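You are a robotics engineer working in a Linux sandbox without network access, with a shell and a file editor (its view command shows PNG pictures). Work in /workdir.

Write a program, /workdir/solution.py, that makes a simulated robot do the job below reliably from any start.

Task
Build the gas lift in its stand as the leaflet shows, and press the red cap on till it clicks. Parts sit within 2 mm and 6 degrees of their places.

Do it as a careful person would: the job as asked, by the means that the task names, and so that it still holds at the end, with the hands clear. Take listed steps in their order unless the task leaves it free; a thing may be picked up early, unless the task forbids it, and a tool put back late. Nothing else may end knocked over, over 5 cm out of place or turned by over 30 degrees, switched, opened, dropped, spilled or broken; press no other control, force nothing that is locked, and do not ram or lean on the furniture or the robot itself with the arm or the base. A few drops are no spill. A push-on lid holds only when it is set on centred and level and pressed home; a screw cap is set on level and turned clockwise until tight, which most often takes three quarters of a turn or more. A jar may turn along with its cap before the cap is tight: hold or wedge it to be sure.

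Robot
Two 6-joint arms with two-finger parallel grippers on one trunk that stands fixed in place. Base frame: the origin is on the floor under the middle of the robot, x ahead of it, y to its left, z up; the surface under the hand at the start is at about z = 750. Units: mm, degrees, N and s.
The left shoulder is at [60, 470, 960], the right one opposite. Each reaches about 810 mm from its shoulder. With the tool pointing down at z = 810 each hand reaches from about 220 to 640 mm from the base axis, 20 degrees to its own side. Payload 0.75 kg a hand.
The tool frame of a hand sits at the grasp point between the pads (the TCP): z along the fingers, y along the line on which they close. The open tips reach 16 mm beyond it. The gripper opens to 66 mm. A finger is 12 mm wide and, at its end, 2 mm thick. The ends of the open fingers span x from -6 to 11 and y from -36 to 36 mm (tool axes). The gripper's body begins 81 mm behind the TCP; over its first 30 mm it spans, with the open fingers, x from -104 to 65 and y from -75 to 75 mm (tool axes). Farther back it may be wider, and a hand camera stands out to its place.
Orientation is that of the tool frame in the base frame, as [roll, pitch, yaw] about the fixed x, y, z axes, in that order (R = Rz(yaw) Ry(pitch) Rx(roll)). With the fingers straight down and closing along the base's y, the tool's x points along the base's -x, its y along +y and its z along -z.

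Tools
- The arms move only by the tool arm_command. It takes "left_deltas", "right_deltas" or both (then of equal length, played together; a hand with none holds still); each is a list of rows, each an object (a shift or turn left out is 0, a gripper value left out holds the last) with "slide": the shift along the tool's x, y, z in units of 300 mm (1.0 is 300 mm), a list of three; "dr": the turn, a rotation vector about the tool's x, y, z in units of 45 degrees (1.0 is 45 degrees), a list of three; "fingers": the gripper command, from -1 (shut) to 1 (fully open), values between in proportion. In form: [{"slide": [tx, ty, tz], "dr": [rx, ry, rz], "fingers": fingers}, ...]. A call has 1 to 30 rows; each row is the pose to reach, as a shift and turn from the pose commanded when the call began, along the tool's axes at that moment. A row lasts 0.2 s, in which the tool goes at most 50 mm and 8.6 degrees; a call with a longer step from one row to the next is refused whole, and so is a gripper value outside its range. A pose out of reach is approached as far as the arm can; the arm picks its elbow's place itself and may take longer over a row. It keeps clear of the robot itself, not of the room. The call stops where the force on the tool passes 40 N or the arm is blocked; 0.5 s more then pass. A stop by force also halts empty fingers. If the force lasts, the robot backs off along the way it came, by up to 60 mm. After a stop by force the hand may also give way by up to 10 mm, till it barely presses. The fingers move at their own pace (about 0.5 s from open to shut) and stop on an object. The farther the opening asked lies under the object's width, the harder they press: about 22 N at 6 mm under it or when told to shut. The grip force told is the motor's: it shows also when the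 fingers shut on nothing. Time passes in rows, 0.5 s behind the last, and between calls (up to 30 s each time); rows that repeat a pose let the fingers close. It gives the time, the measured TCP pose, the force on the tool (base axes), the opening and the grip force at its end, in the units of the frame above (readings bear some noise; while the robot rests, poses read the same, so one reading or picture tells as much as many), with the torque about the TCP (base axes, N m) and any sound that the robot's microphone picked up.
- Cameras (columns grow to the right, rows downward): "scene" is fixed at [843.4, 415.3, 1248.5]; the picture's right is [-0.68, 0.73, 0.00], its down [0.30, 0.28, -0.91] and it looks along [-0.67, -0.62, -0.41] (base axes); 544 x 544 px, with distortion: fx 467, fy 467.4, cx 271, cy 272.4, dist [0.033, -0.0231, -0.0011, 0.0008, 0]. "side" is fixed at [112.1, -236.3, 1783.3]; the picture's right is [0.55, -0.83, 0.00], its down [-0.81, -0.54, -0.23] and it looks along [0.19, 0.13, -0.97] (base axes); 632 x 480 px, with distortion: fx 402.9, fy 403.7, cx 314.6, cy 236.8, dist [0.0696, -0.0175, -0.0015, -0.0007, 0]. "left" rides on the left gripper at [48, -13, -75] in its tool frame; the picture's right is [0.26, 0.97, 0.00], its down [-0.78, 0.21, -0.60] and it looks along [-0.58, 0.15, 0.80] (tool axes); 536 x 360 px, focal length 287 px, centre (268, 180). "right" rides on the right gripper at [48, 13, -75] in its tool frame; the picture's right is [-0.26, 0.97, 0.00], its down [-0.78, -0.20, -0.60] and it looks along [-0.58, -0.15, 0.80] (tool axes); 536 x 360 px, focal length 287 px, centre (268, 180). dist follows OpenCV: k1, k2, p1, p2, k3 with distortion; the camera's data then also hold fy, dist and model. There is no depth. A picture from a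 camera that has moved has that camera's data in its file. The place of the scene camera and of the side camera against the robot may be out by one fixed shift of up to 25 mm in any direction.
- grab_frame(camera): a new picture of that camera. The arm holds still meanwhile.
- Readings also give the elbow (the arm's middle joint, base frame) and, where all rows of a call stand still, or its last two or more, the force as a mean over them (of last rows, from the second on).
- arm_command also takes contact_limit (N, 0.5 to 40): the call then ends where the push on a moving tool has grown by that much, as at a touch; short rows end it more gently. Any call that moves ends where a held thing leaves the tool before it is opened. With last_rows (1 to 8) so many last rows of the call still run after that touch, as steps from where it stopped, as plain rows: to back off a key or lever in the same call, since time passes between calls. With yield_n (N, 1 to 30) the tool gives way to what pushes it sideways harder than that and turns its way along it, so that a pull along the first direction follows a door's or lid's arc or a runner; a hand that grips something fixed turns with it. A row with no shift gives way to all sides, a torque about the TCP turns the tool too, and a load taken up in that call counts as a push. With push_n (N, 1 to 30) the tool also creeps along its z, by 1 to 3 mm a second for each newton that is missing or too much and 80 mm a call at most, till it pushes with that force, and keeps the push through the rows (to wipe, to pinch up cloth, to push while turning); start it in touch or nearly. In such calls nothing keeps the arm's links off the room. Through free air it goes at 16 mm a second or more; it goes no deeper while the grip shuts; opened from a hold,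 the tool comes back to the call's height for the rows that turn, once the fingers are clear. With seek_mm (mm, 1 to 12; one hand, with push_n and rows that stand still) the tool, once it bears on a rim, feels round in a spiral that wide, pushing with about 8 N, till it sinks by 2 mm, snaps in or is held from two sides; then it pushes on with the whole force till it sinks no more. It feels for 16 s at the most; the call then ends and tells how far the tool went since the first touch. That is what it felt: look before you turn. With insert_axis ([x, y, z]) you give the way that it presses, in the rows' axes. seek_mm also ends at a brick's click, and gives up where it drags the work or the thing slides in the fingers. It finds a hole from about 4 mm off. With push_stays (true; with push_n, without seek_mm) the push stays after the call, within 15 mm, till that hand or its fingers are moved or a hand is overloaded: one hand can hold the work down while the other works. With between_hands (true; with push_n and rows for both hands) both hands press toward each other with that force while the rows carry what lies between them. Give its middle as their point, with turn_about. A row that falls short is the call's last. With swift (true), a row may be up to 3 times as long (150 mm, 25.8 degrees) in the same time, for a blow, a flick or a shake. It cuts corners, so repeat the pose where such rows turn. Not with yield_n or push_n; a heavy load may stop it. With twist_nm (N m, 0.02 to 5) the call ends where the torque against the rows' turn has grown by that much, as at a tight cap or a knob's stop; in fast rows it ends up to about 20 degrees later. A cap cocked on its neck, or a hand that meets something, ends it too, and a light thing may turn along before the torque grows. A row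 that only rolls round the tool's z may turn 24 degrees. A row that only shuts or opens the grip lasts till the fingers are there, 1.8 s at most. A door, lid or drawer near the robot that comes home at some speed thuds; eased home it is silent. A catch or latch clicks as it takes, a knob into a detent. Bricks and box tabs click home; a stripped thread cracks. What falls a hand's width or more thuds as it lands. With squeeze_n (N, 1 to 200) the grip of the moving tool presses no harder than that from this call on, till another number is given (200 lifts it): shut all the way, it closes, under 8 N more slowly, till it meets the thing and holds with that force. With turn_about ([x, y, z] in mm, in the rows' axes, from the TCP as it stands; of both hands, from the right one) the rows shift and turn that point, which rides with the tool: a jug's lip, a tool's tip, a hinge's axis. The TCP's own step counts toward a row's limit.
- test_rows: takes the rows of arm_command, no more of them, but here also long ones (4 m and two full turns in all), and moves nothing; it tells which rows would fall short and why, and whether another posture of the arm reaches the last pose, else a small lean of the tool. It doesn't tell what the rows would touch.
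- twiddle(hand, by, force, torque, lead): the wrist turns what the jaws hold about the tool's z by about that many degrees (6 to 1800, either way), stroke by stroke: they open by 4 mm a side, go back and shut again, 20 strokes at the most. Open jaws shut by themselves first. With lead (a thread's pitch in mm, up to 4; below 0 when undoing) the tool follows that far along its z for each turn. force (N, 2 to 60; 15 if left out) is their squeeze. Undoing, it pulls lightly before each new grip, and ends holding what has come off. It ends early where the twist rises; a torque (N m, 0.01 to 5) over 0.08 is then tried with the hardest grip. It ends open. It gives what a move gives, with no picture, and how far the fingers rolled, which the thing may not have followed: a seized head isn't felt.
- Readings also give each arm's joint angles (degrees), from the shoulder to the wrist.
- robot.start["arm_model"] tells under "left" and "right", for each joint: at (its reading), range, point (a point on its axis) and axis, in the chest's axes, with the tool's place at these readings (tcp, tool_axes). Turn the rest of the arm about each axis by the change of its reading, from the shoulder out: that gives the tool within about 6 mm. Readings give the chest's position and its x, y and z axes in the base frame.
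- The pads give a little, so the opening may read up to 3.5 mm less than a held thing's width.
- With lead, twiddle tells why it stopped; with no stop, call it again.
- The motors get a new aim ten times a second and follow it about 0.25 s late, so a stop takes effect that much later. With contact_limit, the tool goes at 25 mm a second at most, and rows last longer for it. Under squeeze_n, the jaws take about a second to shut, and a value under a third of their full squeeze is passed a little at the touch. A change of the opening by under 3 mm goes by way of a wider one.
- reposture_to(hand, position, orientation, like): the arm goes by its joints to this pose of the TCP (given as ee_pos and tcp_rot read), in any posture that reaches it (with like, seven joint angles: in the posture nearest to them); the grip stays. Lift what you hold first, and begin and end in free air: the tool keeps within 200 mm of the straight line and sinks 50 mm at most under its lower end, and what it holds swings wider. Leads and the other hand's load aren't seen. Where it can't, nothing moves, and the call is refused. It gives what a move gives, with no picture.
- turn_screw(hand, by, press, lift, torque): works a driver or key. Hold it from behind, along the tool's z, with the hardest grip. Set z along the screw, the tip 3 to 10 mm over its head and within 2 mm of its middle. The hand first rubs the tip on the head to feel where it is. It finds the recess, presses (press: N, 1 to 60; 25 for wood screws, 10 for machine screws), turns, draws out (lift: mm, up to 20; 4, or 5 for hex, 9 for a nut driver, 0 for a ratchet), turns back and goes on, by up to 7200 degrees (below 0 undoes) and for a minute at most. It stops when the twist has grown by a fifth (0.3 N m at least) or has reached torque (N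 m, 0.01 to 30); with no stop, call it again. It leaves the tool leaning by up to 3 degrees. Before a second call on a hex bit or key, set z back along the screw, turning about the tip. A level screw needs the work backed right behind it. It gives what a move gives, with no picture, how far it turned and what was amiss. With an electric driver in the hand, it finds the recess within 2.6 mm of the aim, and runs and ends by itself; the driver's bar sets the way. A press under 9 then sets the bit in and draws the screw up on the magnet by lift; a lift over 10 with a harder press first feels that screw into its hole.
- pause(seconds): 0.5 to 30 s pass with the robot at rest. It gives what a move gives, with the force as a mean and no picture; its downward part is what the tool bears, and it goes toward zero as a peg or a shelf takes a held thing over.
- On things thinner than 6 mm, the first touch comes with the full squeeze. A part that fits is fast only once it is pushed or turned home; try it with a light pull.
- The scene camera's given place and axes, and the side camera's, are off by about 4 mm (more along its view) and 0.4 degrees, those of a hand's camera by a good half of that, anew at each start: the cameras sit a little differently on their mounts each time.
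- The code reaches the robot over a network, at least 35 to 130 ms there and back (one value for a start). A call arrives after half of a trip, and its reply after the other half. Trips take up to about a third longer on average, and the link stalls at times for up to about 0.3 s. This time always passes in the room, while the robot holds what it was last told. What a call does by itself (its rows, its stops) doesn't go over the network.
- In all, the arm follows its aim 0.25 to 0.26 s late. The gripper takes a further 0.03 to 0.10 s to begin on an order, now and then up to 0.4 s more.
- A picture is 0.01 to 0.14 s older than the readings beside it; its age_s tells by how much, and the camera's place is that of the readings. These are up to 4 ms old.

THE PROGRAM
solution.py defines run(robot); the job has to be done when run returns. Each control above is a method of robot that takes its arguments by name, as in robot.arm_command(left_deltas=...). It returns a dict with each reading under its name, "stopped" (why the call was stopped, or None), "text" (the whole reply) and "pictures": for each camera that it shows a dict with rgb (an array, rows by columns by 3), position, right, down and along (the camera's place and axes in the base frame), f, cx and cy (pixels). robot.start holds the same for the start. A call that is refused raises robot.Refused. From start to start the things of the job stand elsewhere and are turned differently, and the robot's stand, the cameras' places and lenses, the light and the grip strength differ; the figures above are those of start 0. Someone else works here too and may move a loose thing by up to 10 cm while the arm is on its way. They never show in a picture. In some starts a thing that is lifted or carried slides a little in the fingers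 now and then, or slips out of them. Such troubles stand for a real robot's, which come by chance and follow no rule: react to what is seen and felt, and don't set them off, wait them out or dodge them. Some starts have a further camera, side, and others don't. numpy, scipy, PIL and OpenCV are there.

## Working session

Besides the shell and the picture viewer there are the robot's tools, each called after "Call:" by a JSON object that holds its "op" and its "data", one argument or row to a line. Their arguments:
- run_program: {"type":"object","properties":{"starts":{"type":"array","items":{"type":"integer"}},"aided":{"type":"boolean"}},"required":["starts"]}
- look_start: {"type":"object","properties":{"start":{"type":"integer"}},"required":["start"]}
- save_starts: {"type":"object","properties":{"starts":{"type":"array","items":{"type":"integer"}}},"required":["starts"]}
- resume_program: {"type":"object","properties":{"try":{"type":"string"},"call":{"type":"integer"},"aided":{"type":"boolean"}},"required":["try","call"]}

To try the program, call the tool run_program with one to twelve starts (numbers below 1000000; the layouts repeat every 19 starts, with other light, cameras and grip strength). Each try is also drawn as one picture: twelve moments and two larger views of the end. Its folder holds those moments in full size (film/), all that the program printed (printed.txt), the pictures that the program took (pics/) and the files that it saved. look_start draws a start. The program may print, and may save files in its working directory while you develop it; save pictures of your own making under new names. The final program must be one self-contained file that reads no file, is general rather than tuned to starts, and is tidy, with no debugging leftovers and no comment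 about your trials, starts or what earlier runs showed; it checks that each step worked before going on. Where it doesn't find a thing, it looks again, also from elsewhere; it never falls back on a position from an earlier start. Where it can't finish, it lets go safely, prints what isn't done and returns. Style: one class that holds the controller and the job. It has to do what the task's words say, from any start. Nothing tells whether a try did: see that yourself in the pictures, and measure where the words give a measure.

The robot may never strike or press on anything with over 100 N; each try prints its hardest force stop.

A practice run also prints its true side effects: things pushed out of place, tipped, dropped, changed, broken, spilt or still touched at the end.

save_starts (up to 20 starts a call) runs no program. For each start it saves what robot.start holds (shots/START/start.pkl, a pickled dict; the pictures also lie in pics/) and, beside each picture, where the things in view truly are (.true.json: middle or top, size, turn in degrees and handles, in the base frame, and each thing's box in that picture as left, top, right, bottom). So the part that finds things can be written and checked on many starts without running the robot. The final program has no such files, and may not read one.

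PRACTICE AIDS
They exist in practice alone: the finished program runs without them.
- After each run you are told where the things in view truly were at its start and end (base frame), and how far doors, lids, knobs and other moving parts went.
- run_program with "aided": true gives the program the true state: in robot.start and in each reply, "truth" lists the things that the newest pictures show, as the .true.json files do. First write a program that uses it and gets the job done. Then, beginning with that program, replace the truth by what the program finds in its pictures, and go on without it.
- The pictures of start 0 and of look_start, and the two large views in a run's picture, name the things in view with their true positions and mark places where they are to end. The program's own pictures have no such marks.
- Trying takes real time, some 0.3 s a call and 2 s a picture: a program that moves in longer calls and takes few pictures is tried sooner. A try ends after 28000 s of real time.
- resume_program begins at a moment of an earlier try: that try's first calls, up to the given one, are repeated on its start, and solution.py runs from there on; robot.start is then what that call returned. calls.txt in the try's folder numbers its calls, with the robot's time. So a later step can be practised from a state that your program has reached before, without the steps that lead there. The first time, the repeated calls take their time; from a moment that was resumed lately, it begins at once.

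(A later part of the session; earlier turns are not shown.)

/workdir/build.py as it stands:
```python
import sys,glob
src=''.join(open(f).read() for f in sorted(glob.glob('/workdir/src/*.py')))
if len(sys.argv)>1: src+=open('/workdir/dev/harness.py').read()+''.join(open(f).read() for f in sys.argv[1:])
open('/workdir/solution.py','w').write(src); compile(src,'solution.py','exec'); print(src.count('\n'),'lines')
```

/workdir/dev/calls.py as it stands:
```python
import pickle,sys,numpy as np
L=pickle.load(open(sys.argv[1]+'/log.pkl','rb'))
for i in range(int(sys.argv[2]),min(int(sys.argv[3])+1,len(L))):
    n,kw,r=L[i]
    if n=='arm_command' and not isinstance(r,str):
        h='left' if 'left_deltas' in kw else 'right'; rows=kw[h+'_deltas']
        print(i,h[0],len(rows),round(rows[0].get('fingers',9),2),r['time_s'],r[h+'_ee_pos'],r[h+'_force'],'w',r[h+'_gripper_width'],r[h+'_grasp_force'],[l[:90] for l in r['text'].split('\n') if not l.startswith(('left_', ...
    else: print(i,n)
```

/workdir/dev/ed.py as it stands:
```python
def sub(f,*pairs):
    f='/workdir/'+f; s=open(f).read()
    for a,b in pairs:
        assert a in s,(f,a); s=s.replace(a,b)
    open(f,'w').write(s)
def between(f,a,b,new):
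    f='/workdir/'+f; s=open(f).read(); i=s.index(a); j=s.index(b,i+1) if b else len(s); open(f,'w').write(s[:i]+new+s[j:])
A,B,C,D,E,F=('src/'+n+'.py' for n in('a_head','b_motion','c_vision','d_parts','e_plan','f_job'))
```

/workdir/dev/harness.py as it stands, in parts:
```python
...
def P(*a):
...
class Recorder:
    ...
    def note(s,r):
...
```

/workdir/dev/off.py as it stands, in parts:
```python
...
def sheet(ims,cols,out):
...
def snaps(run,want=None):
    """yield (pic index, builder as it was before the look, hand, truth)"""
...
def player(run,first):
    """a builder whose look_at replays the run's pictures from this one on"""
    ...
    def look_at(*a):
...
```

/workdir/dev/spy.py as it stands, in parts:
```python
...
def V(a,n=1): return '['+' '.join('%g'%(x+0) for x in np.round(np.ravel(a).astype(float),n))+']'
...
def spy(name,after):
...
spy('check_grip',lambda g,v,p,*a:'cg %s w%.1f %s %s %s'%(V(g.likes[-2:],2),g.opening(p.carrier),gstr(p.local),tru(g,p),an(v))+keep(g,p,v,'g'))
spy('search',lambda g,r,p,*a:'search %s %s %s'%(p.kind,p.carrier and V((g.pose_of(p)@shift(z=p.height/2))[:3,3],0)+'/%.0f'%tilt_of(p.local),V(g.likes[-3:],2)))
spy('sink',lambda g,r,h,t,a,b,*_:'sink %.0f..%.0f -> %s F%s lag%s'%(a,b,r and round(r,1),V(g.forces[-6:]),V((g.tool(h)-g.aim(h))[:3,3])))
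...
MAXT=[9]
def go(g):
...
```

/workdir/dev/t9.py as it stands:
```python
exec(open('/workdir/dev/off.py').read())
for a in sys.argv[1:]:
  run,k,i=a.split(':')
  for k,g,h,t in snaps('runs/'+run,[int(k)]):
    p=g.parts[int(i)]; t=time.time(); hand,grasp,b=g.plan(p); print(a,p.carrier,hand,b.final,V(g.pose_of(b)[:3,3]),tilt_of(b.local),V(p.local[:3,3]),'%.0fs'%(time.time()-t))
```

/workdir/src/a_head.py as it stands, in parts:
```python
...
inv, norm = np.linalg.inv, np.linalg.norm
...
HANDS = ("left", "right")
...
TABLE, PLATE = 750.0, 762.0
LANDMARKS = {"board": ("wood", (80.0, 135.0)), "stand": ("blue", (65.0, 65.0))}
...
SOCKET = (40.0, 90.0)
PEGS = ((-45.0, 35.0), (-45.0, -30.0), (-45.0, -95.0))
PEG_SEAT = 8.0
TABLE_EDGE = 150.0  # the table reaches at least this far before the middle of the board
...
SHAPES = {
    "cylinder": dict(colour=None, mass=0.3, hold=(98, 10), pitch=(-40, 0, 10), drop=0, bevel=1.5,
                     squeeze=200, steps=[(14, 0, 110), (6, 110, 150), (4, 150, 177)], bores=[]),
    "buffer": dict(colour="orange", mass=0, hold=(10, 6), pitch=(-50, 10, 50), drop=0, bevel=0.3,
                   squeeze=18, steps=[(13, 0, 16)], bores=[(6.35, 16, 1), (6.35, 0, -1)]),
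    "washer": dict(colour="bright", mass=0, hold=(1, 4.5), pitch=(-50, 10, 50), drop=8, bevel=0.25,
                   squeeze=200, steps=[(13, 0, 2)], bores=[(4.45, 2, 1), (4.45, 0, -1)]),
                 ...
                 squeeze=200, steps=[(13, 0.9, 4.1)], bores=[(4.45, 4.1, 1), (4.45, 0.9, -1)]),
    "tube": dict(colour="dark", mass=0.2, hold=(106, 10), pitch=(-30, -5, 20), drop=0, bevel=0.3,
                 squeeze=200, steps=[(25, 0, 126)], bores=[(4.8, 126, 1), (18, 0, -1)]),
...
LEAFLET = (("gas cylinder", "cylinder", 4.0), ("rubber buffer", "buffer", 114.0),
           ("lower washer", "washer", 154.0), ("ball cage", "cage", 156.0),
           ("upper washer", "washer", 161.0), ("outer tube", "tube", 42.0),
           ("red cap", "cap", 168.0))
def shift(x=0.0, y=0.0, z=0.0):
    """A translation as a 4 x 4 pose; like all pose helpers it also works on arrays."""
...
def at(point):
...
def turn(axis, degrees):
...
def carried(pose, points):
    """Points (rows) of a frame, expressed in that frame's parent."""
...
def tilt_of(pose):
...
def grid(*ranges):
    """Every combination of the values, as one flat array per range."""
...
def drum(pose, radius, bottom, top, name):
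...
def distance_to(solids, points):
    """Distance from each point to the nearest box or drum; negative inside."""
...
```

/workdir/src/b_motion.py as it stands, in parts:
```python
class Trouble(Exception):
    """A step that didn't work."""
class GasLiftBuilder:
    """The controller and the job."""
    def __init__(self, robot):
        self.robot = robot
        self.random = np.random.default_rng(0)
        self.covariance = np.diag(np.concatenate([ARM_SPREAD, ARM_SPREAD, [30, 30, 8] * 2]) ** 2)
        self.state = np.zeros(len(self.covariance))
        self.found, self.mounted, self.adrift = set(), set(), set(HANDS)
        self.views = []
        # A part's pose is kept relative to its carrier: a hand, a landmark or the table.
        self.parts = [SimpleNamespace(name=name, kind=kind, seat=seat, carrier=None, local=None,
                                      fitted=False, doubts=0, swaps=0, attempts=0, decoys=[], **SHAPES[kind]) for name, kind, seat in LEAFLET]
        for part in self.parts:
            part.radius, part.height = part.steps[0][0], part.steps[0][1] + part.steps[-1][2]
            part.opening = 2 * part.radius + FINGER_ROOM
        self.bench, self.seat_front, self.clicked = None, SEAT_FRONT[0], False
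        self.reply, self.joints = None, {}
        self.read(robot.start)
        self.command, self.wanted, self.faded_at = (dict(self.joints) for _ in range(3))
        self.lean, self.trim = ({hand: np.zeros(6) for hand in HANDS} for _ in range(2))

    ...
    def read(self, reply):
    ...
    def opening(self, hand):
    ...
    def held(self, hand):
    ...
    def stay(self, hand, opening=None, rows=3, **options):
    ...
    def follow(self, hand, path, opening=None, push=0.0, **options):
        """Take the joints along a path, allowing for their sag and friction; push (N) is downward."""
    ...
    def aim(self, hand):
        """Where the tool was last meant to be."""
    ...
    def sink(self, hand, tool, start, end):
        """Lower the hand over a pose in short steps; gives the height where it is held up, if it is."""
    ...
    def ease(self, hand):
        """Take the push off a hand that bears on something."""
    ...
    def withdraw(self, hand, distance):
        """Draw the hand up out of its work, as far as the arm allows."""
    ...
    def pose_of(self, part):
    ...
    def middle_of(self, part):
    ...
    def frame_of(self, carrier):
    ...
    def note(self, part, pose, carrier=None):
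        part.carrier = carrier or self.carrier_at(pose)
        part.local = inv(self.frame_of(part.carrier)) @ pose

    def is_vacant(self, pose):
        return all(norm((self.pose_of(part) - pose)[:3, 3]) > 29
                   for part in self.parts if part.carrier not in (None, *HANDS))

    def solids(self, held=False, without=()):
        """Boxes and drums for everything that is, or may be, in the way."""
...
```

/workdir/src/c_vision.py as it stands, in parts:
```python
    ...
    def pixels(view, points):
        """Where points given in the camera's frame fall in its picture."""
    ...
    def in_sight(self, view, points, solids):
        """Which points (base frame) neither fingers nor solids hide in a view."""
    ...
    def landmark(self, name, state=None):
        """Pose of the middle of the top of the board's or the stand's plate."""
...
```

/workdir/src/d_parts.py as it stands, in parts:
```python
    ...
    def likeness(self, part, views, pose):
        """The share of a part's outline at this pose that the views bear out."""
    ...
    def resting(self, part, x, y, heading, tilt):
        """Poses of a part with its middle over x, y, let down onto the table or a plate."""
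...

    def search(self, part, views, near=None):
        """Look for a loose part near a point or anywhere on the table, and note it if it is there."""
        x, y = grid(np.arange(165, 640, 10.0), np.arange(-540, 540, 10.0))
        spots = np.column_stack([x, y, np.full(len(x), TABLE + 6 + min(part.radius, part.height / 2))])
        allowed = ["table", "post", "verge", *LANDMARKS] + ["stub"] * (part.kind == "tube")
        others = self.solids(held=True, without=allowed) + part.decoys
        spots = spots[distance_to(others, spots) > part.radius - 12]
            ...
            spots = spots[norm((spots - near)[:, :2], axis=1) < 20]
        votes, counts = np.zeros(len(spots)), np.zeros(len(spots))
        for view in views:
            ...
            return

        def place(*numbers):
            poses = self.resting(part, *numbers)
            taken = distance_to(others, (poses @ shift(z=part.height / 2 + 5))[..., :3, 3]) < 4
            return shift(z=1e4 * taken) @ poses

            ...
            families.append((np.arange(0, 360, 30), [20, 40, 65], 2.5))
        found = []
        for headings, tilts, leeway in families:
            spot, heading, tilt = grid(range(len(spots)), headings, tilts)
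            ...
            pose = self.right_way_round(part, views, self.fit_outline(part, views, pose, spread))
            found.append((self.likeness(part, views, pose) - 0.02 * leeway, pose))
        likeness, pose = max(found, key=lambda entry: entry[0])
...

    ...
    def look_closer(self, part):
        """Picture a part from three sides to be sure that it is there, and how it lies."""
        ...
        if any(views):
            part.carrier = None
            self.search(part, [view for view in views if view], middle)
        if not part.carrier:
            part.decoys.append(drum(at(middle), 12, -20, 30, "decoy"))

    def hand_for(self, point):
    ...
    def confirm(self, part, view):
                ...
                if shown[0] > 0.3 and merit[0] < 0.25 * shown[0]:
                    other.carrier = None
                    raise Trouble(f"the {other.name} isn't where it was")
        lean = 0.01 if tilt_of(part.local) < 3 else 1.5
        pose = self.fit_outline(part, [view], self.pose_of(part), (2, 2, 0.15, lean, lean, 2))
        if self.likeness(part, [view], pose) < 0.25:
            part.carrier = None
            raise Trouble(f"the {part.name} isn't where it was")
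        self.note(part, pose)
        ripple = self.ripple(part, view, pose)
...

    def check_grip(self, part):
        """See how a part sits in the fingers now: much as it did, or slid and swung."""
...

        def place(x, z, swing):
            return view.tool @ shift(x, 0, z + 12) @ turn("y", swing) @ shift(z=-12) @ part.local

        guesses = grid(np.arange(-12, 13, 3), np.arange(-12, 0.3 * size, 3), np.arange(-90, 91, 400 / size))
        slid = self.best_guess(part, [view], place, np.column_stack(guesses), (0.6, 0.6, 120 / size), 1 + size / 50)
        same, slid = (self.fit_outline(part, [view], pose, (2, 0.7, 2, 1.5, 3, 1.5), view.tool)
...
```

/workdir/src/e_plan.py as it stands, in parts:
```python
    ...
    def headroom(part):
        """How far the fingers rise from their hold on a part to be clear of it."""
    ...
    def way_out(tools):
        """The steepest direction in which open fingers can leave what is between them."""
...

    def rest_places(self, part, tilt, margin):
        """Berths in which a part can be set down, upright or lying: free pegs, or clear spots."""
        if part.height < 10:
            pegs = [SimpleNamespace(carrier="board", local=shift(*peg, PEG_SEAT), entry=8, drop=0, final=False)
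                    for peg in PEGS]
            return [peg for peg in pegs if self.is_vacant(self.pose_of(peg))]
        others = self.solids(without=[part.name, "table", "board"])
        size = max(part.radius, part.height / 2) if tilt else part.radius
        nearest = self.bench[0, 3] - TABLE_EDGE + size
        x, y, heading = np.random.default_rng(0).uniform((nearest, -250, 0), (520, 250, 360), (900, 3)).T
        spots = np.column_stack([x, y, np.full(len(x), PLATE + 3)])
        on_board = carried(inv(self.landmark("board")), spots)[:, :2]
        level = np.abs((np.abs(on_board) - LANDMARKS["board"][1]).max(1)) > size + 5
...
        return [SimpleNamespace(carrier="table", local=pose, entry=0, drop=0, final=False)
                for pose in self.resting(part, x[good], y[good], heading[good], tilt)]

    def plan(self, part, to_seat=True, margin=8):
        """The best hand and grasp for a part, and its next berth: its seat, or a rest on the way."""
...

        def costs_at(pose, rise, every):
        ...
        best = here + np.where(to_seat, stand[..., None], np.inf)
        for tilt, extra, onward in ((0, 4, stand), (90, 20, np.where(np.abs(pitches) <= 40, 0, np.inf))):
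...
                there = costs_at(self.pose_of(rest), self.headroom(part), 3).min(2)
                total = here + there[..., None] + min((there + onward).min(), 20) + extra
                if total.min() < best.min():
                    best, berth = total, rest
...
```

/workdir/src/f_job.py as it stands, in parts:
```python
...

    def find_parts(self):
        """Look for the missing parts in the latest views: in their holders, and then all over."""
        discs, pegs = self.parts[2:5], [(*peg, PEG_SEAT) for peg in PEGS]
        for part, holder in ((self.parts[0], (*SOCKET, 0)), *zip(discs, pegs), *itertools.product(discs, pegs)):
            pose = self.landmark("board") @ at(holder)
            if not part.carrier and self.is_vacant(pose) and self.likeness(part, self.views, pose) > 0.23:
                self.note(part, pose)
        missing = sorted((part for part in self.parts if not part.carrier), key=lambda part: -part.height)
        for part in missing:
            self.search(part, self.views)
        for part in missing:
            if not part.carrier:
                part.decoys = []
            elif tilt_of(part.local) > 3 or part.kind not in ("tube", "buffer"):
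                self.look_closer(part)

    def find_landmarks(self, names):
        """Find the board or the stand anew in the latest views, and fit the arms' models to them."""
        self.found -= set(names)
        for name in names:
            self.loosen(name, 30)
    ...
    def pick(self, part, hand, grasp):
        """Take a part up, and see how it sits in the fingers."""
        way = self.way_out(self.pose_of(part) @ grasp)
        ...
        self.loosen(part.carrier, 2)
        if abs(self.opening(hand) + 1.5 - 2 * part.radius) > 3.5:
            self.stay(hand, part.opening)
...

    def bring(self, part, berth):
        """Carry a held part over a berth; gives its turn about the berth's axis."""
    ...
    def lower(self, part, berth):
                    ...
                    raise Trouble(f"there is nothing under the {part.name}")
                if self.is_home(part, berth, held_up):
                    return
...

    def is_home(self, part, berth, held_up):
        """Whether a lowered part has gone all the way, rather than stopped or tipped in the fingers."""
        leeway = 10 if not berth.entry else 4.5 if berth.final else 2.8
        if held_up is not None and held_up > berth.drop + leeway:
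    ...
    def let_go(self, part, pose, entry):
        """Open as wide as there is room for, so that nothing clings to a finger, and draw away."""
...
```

```bash
cd /workdir && grep -A4 "^#6[0-9].*sink" runs/025_start111/out.txt | cut -c1-130; python dev/calls.py runs/025_start111 67 72; cat > /tmp/e.py <<'E'
exec(open('dev/ed.py').read())
sub(B,('''        self.parts = [SimpleNamespace(name=name, kind=kind, seat=seat, carrier=None, local=None,
                                      fitted=False, doubts=0, swaps=0, attempts=0, decoys=[], **SHAPES[kind]) for name, kind, seat in LEAFLET]
''','''        self.parts = [SimpleNamespace(name=name, kind=kind, seat=seat, carrier=None, local=None, fitted=False,
                                      attempts=0, doubts=0, misfits=0, swaps=0, **SHAPES[kind])
                      for name, kind, seat in LEAFLET]
'''),
('''    def is_vacant(self, pose):
        return all(norm((self.pose_of(part) - pose)[:3, 3]) > 29
                   for part in self.parts if part.carrier not in (None, *HANDS))
''','''    def holders(self, part):
        """Poses on the board of the vacant pegs for a disc, or of the socket for the cylinder."""
        spots = [(*peg, PEG_SEAT) for peg in PEGS] * (part.height < 10) + [(*SOCKET, 0)] * (part.kind == "cylinder")
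        taken = [inv(self.landmark("board")) @ self.pose_of(other)
                 for other in self.parts if other.carrier not in (None, *HANDS)]
        return [at(spot) for spot in spots if all(norm(pose[:3, 3] - spot) > 29 for pose in taken)]
'''))
sub(D,("def search(self, part, views, near=None):","def search(self, part, views, near=None, decoys=()):"),
("without=allowed) + part.decoys","without=allowed) + [drum(at(spot), 12, -20, 30, \"decoy\") for spot in decoys]"),
('''        found = []
''','''        found = [(self.likeness(part, views, pose) + 0.05, pose)
                 for pose in (self.landmark("board") @ holder for holder in self.holders(part))]
'''),
('''            return shift(z=1e4 * taken) @ poses''','''            on_edge = (part.height < 10) & (np.abs(poses[..., 2, 2]) < 0.3)
            return shift(z=1e4 * (taken | on_edge)) @ poses'''),
('''        if not part.carrier:
            part.decoys.append(drum(at(middle), 12, -20, 30, "decoy"))
''',''),
('''        if self.likeness(part, [view], pose) < 0.25:
            part.carrier = None
            raise Trouble(f"the {part.name} isn't where it was")
''','''        likeness = self.likeness(part, [view], pose)
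        if likeness < 0.25:
            part.carrier = None
            part.misfits += 1
            raise Trouble(f"the {part.name} isn't where it was")
        if part.height < 30 and not part.fitted and likeness < 0.52 - 0.07 * part.misfits:
            part.misfits += 1
            self.withdraw(view.hand, 60)
            self.look_closer(part)
            raise Trouble(f"the {part.name} doesn't lie as it seemed to")
'''),
('''
        def place(x, z, swing):
            return view.tool @ shift(x, 0, z + 12) @ turn("y", swing) @ shift(z=-12) @ part.local

        guesses = grid(np.arange(-12, 13, 3), np.arange(-12, 0.3 * size, 3),''','''        down = -self.way_out(view.tool)

        def place(across, lower, swing):
            slide = np.stack([across, lower], -1) @ (np.cross(view.tool[:3, 1], down), down)
            return at(slide) @ view.tool @ shift(z=12) @ turn("y", swing) @ shift(z=-12) @ part.local

        guesses = grid(np.arange(-12, 13, 3), np.arange(-12, 0.45 * size, 3),'''))
between(E,'    def rest_places','    def plan','''    def rest_places(self, part, tilt, margin):
        """Berths in which a part can be set down at that tilt: free pegs, and spots with a clear margin."""
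        disc = part.height < 10
        pegs = [SimpleNamespace(carrier="board", local=pose, entry=8, drop=0, final=False)
                for pose in self.holders(part) if disc and not tilt]
        others = self.solids(without=[part.name, "table", "board"])
        size = max(part.radius, part.height / 2 * bool(tilt)) + 10 * disc
        nearest = self.bench[0, 3] - TABLE_EDGE + size
        x, y, heading = np.random.default_rng(0).uniform((nearest, -250, 0), (520, 250, 360), (900, 3)).T
        spots = np.column_stack([x, y, np.full(len(x), PLATE + 3)])
        on_board = carried(inv(self.landmark("board")), spots)[:, :2]
        level = np.abs((np.abs(on_board) - LANDMARKS["board"][1]).max(1)) > size + 5
        good = np.flatnonzero(level & (distance_to(others, spots) > size + margin))[:40]
        return pegs + [SimpleNamespace(carrier="table", local=pose, entry=0, drop=4 * disc, final=False)
                       for pose in self.resting(part, x[good], y[good], heading[good], tilt)]

''')
sub(E,('''        for tilt, extra, onward in ((0, 4, stand), (90, 20, np.where(np.abs(pitches) <= 40, 0, np.inf))):
            for rest in self.rest_places(part, tilt, margin) if best.min() > extra + 1 else []:
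                there = costs_at(self.pose_of(rest), self.headroom(part), 3).min(2)
                total = here + there[..., None] + min((there + onward).min(), 20) + extra
''','''        anyhow = np.where(np.abs(pitches) <= 40, 0, np.inf)
        for tilt, extra, onward in ((0, 4, stand), (45 if part.height < 10 else 90, 20, anyhow)):
            for rest in self.rest_places(part, tilt, margin):
                if best.min() < extra + rest.drop + 1:
                    break
                there = costs_at(shift(z=rest.drop) @ self.pose_of(rest), self.headroom(part), 3).min(2)
                total = here + there[..., None] + min((there + onward).min(), 20) + extra + rest.drop
'''))
between(F,'    def find_parts','    def find_landmarks','''    def find_parts(self):
        """Look for the missing parts in the latest views: in their holders, and then all over."""
        views = list(self.views)
        for part in self.parts:
            for pose in (self.landmark("board") @ holder for holder in self.holders(part)):
                if not part.carrier and self.likeness(part, views, pose) > 0.23 + 0.1 * part.misfits:
                    self.note(part, pose)
        decoys = {part.name: [] for part in self.parts}
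        missing = sorted((part for part in self.parts if not part.carrier), key=lambda part: -part.height)
        for _ in range(3):
            for part in missing:
                self.search(part, views, decoys=decoys[part.name])
            unsure = [part for part in missing
                      if part.carrier and (tilt_of(part.local) > 3 or part.kind not in ("tube", "buffer"))]
            for part in unsure:
                decoys[part.name].append(self.middle_of(part))
                self.look_closer(part)
            missing = [part for part in unsure if not part.carrier]

''')
between(F,'        if abs(self.opening(hand) + 1.5','    def bring','''        if not self.grips(hand, part):
            self.stay(hand, part.opening)
            part.carrier = None
            raise Trouble(f"the fingers didn't get hold of the {part.name}")
        self.lift(part, hand)

    def grips(self, hand, part):
        """Whether the fingers are as far apart as the part is wide."""
        return abs(self.opening(hand) + 1.5 - 2 * part.radius) < 3.5

    def lift(self, part, hand):
        """Raise a gripped part clear of its place; put it back if the fingers lose their hold on its body."""
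        pose, tool, middle = self.pose_of(part), self.aim(hand), self.middle_of(part)
        height = 50 + part.height * (tilt_of(pose) > 45)
        self.note(part, pose, hand)
        part.local[1, 3] = 0
        for _ in range(2):
            self.withdraw(hand, height - (self.middle_of(part) - middle)[2])
            if not self.grips(hand, part):
                self.sink(hand, tool, norm((self.aim(hand) - tool)[:3, 3]), 0)
                self.let_go(part, pose, 0)
                raise Trouble(f"the {part.name} slid through the fingers")
            self.check_grip(part)
            if (self.middle_of(part) - middle)[2] > height - 18:
                break

''')
sub(F,('"""Take a part up, and see how it sits in the fingers."""','"""Close the fingers on a part, guided by close views, and take it up."""'))
sub(B,('''            part.carrier = None
            raise Trouble(f"the {part.name} slipped''','''            part.carrier = None
            part.misfits += 1
            raise Trouble(f"the {part.name} slipped'''))
sub('dev/spy.py',("spy('search',lambda g,r,p,*a:","spy('search',lambda g,r,p,*a,**k:"))
E
python /tmp/e.py; grep -n "is_vacant\|decoys" src/*.py | cut -c1-100
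cat > dev/t10.py <<'E'
exec(open('/workdir/dev/off.py').read())
for k,g,h,t in snaps('runs/026_start136',[31]):
    p=g.parts[0]; g.check_grip(p); print(V(g.middle_of(p)),tilt_of(g.pose_of(p)),[x['centre'] for x in t if x['name']=='gas cylinder'])
g=player('runs/026_start133',73); p=g.parts[4]; vs=[g.look_at() for _ in range(9)]; dec=[]
for _ in range(3):
    p.carrier=None; g.search(p,vs,decoys=dec)
    if p.carrier: dec.append(g.middle_of(p)); print(V(dec[-1]),tilt_of(p.local),g.likeness(p,vs,g.pose_of(p)))
pt=np.array([[193,-249,758.]]); print([(g.pixels(v,carried(inv(v.camera),pt)).round()[0].tolist(),g.in_sight(v,pt,g.solids(held=True))[0]) for v in vs])
E
python dev/t10.py; python dev/t9.py 026_start133:71:4 026_start133:62:4
```

```text
#67 p24 sink 6..0 -> None F[1.7 3.1 3.6 3.6 3.5 3.3] lag[0.6 0.9 2.5]
  #70 MOVED gas cylinder [511.0, -68.0, 851.0] [510.0, -70.0, 865.0] 1
#70 p25 cg [0.57 0.35] w11.5 [64.8 0.9 116.5][-28.6 -0.4] m[109.1 -244 104]/1 t[110 -244 103]/1 b
#70 p25 rest [357 65 750]/0
#72 p26 cg [0.61 0.61] w11.5 [62.7 1.5 118.3][-27.5 -0.8] m[-47.8 -108.2 102.3]/1 t[-47 -109 102]/2 sb
67 r 2 9 173.0 [514.0, -67.3, 871.0] [1.2, 2.2, 3.3] w 41.0 0.0 
68 r 6 -1.0 175.0 [514.3, -67.6, 870.0] [-1.9, -1.9, 4.4] w 27.5 28.8 
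69 r 8 9 177.1 [512.6, -70.7, 910.9] [0.3, 0.3, -8.4] w 11.5 29.1 
70 grab_frame
71 r 20 9 184.3 [355.4, 64.1, 910.7] [0.7, 3.0, 1.2] w 11.5 29.5 
72 grab_frame
src/d_parts.py:103:    def search(self, part, views, near=None, decoys=()):
src/d_parts.py:108:        others = self.solids(held=True, without=allowed) + [drum(at(spot), 12, -2
src/f_job.py:37:        decoys = {part.name: [] for part in self.parts}
src/f_job.py:41:                self.search(part, views, decoys=decoys[part.name])
src/f_job.py:45:                decoys[part.name].append(self.middle_of(part))
[500.1 -13.6 851.1] 2.5988275010399375 [[504.0, -7.0, 852.0]]
[487.2 -392.4 760.2] 46.93977347488657 0.46213704994192806
[447.2 -526.3 751] 4.9090128594715435e-05 0.39680603948896637
[349.3 170.4 775.2] 87.51828473590032 0.5167279411764705
[([7.0, 32.0], True), ([167.0, 242.0], True), ([160.0, 84.0], True), ([171.0, 229.0], True), ([302.0, 55.0], True), ([495.0, 144.0], False), ([284.0, 34.0], True), ([-69.0, -46.0], False), ([91.0, 611.0], False)]
026_start133:71:4 left left False [334.4 23.9 759.2] 45.0 [5.2 0.4 10.2] 3s
026_start133:62:4 board right False [246 -100.5 770] 0.0 [-45 -95 8] 0s
```

```bash
cd /workdir && python - <<'E'
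import glob,re
for f in sorted(glob.glob('runs/0[12]*/out.txt')):
    L=open(f).read().split('\n'); out=[]
    for i,l in enumerate(L):
        m=re.search(r'=== (gas cylinder|outer tube) (\w)\w+ pitch (\S+)',l)
        if m:
            c=[x for x in L[i:i+9] if ' cg ' in x]; b=[x for x in L[i:i+9] if 'confirm' in x and ' t[' in x]
            try: out.append('%s%s%s w%s up%d'%(m[1][0],m[2],m[3],re.search(r' w(\S+)',c[0])[1][:2],float(re.search(r' t\[\S+ \S+ (\S+)\]',c[0])[1])-float(re.search(r' t\[\S+ \S+ (\S+)\]',b[0])[1])))
            except Exception: pass
    if out and f>'runs/017': print(f[5:-8],', '.join(out))
E
python - <<'E'
exec(open('/workdir/dev/off.py').read())
g=player('runs/026_start133',73); p=g.parts[4]; vs=[g.look_at() for _ in range(9)]; ims=[]
pt=np.array([[193,-249,758.]])
for v in vs[:5]+[vs[6]]:
    c=g.pixels(v,carried(inv(v.camera),pt))[0]; M=np.array([[3,0,80-3*c[0]],[0,3,80-3*c[1]]]); ims.append(cv2.warpAffine(v.rgb,M,(160,160),flags=cv2.INTER_CUBIC).clip(0,255).astype('u1')[...,::-1])
for v in vs[:5]+[vs[6]]:
    c=g.pixels(v,carried(inv(v.camera),pt))[0]; M=np.array([[3,0,80-3*c[0]],[0,3,80-3*c[1]]]); ims.append(cv2.warpAffine(np.dstack([v.colours['bright']]*3).astype('u1')*255,M,(160,160)))
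sheet(ims,6,'my/a.png')
E
grep -n '"bright"' src/a_head.py | tail -1
```

```text
017_start0 gl-20 w27 up42
017_start3 gl-30 w27 up39, or-40 w47 up174, ol-10 w48 up45
017_start5 gl-20 w27 up39, or-40 w48 up162, ol-0 w47 up45
017_start6 gl-10 w27 up43
018_start0 or-40 w48 up168, ol-0 w49 up49
019_start102 gl-30 w27 up40
019_start104 gr-30 w27 up45, or-0 w48 up46, ol-20 w48 up40
019_start110 gl-10 w27 up45, ol-30 w48 up40
019_start96 gl-30 w27 up40, or-0 w49 up50, ol-10 w48 up41
023_start103 gr-30 w27 up42
023_start105 gr-20 w27 up48, ol-10 w48 up41
023_start106 gl-20 w27 up42, or60 w48 up156, ol-0 w48 up43
023_start107 gl-20 w27 up42, or-0 w49 up47, ol-10 w49 up42
023_start109 gl-10 w27 up42, or-0 w48 up47, ol-0 w49 up44
023_start111 gr-30 w27 up42, gl-0 w27 up45
023_start97 gl-0 w27 up45, or-0 w49 up44, ol-0 w49 up44
023_start99 gr-20 w27 up42, gl-10 w27 up42, ol-30 w49 up38
024_start108 gr-10 w27 up45
024_start112 gl-20 w27 up42
024_start113 gl-20 w27 up41
024_start115 gl-30 w27 up41
024_start116 gl-0 w27 up45
024_start120 gl-10 w11 up8
025_start101 gl-10 w27 up41, or-0 w49 up46, ol-0 w48 up44
025_start102 gl-30 w27 up39, or-0 w48 up47, ol-0 w49 up44, or60 w48 up162, ol-0 w49 up41
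025_start103 gr-30 w27 up41, or-0 w48 up45, ol-20 w48 up38
025_start108 gr-10 w11 up20, or-20 w48 up48
025_start111 gr-30 w11 up14, gl-0 w27 up43, or-10 w49 up42, ol-10 w48 up40
025_start112 gl-20 w27 up41, or-40 w47 up170, ol-0 w47 up46
025_start113 gl-20 w27 up40, ol-30 w49 up40
025_start99 gr-20 w27 up42, gl-10 w27 up42, ol-30 w49 up37
026_start131 gl-20 w27 up40, or-40 w48 up169, ol-0 w48 up47
026_start133 gl-20 w26 up44
026_start136 gl-30 w10 up1
026_start137 gr-20 w27 up42, gl-10 w27 up43, ol-30 w49 up40
026_start138 gl-20 w11 up6, or-40 w48 up163, ol-0 w49 up21
026_start142 gr-30 w27 up44, or-0 w48 up47, ol-20 w48 up40
026_start144 gl-20 w27 up42, or60 w48 up167, ol-0 w48 up42
026_start148 gl-10 w27 up39, ol-30 w48 up33
296:            "bright": high > 60, "white": np.minimum(red, green) > 250}
```

View /workdir/my/a.png

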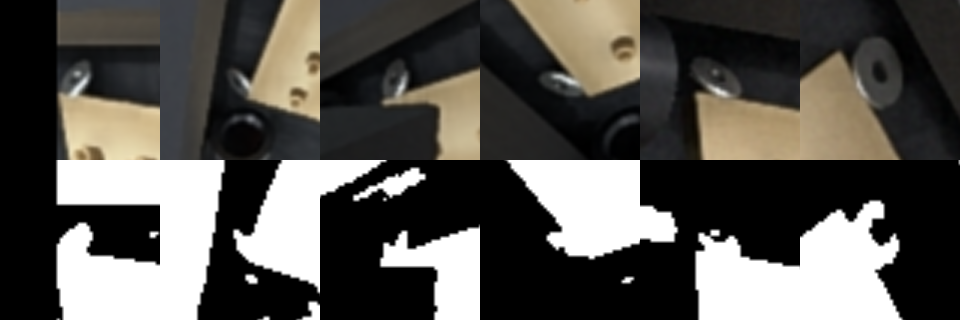

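```bash
cd /workdir && cat > /tmp/e.py <<'E'
exec(open('dev/ed.py').read())
s=open(A).read().replace('colour="bright"','colour=None').replace('"bright": high > 60, ','').replace('hold=(106, 10)','hold=(96, 10)'); open(A,'w').write(s)
between(D,'    def search(self','        votes, counts','''    def search(self, part, views, near, within, decoys=()):
        """Look for a loose part within some distance of a point, and note it if it is there."""
        x, y = grid(np.arange(165, 640, 10.0), np.arange(-540, 540, 10.0))
        spots = np.column_stack([x, y, np.full(len(x), TABLE + 6 + min(part.radius, part.height / 2))])
        allowed = ["table", "post", "verge", *LANDMARKS] + ["stub"] * (part.kind == "tube")
        others = self.solids(held=True, without=allowed) + [drum(at(spot), 12, -20, 30, "decoy") for spot in decoys]
        spots = spots[(distance_to(others, spots) > part.radius - 12) & (norm((spots - near)[:, :2], axis=1) < within)]
''')
sub(D,('''            on_edge = (part.height < 10) & (np.abs(poses[..., 2, 2]) < 0.3)
            return shift(z=1e4 * (taken | on_edge)) @ poses''','''            return shift(z=1e4 * (taken | on_edge(poses))) @ poses'''),
('''        def place(*numbers):
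''','''        def on_edge(poses):
            return (part.height < 10) & (np.abs(poses[..., 2, 2]) < 0.35)

        def place(*numbers):
'''),
("- 0.02 * leeway, pose))","- 0.02 * leeway - on_edge(pose), pose))"),
("if view], middle)","if view], middle, 20)"))
sub(B,('''        part.local = inv(self.frame_of(part.carrier)) @ pose
''','''        part.local = inv(self.frame_of(part.carrier)) @ pose

    def lose(self, part):
        """Forget a part's pose, all but where to look for it first."""
        part.last_place, part.carrier = self.middle_of(part), None
'''),('''            part.carrier = None
            part.misfits += 1
''','''            self.lose(part)
            part.misfits += 1
'''),("carrier=None, local=None, fitted=False,\n                                      attempts","carrier=None, local=None, last_place=None,\n                                      fitted=False, attempts"))
sub(D,("other.carrier = None\n","self.lose(other)\n"),('''            part.carrier = None
            part.misfits += 1''','''            self.lose(part)
            part.misfits += 1'''))
sub(F,('''            part.carrier = None
                raise Trouble(f"something''','''            self.lose(part)
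                raise Trouble(f"something'''),('''            part.carrier = None
            raise Trouble(f"the fingers didn't''','''            self.lose(part)
            raise Trouble(f"the fingers didn't'''),('''        part.carrier = None
        self.ease(hand)''','''        self.lose(part)
        self.ease(hand)'''))
between(F,'        decoys = {part.name','    def find_landmarks','''        decoys = {part.name: [] for part in self.parts}
        for within in (200, 200, 600, 600):
            missing = sorted((part for part in self.parts if not part.carrier), key=lambda part: -part.height)
            for part in missing:
                area = (self.bench[:3, 3], within + 130) if part.last_place is None else (part.last_place, within)
                self.search(part, views, *area, decoys[part.name])
            for part in missing:
                if part.carrier and (tilt_of(part.local) > 3 or part.kind not in ("tube", "buffer")):
                    decoys[part.name].append(self.middle_of(part))
                    self.look_closer(part)

''')
E
python /tmp/e.py; grep -n "carrier = None" src/*.py | cut -c1-100
cat > dev/t8.py <<'E'
exec(open('/workdir/dev/off.py').read())
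for a in sys.argv[1:]:
  run,first,n,i=a.split(':'); near=next(snaps('runs/'+run,[int(first)-1]))[1]; near=near.middle_of(near.parts[int(i)])
  g=player('runs/'+run,int(first)); p=g.parts[int(i)]; p.carrier=None
  vs=[g.look_at() for _ in range(int(n))]; t=time.time(); L=[]; old=g.likeness
  g.likeness=lambda p,v,pose:(L.append((old(p,v,pose),pose)),L[-1][0])[1]
  g.search(p,vs,near,200); print(a,'%.0fs'%(time.time()-t),[ '%.2f %s/%.0f'%(l,V((q@shift(z=p.height/2))[:3,3],0),tilt_of(q)) for l,q in L])
E
python dev/t8.py 026_start133:73:9:4 024_start112:70:12:3 024_start116:41:12:2 024_start116:83:12:3 024_start115:43:12:2
```

```text
src/d_parts.py:183:            part.carrier = None
src/f_job.py:210:            part.carrier = None
026_start133:73:9:4 7s ['0.21 [246 -102 771]/0', '0.21 [242 -167 771]/0', '0.23 [239 -231 771]/0', '0.22 [240 -104 763]/0', '0.52 [191 -251 755]/41']
024_start112:70:12:3 12s ['0.21 [373 -49 772]/0', '0.21 [370 -114 772]/0', '0.24 [382 -53 764]/0', '0.64 [334 -44 761]/44']
024_start116:41:12:2 11s ['0.17 [290 20 771]/0', '0.36 [248 74 763]/0', '0.65 [250 73 757]/29']
024_start116:83:12:3 12s ['0.20 [290 21 772]/0', '0.18 [283 -44 772]/0', '0.22 [300 20 764]/0', '0.38 [277 -108 773]/52']
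024_start115:43:12:2 14s ['0.21 [359 -109 771]/0', '0.70 [309 -74 751]/0', '0.72 [309 -74 752]/2']
```

```bash
cd /workdir && cat > /tmp/e.py <<'E'
exec(open('dev/ed.py').read())
sub(F,("if self.is_home(part, berth, held_up):","if self.is_home(part, berth, held_up, attempt):"),("def is_home(self, part, berth, held_up):","def is_home(self, part, berth, held_up, attempt):"),
("4.5 if berth.final else 2.8","4.5 if berth.final else 1.4 + 0.15 * attempt"))
E
python /tmp/e.py; cat > dev/e18.py <<'E'
# practice of recovery: drop two random parts part-way along their carry; relay discs over the table
def main(rec):
    g=GasLiftBuilder(rec); MAXT[0]=12
    r=np.random.default_rng(int(abs(rec.start['left_ee_pos'][0])*10+abs(rec.start['right_force'][0])*1000+rec.start['pictures']['left']['rgb'].sum()))
    todo={g.parts[i].name for i in r.choice([0,1,2,3,5,6],3,replace=False)}; P('TODO',todo); follow=g.follow; rp=g.rest_places
    def fo(h,path,*a,**k):
        p=g.held(h)
        if p and p.name in todo and len(path)>8 and sys._getframe(1).f_code.co_name=='travel':
            todo.discard(p.name); follow(h,path[:r.integers(3,len(path))]); P('DROPPING',p.name,V(g.middle_of(p),0)); g.stay(h,66); g.stay(h,0,6)
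        return follow(h,path,*a,**k)
    g.follow=fo; g.rest_places=lambda *a:[b for b in rp(*a) if b.carrier=='table']
    go(g)
import sys
E
python build.py dev/spy.py dev/e18.py
```

```text
1705 lines
```

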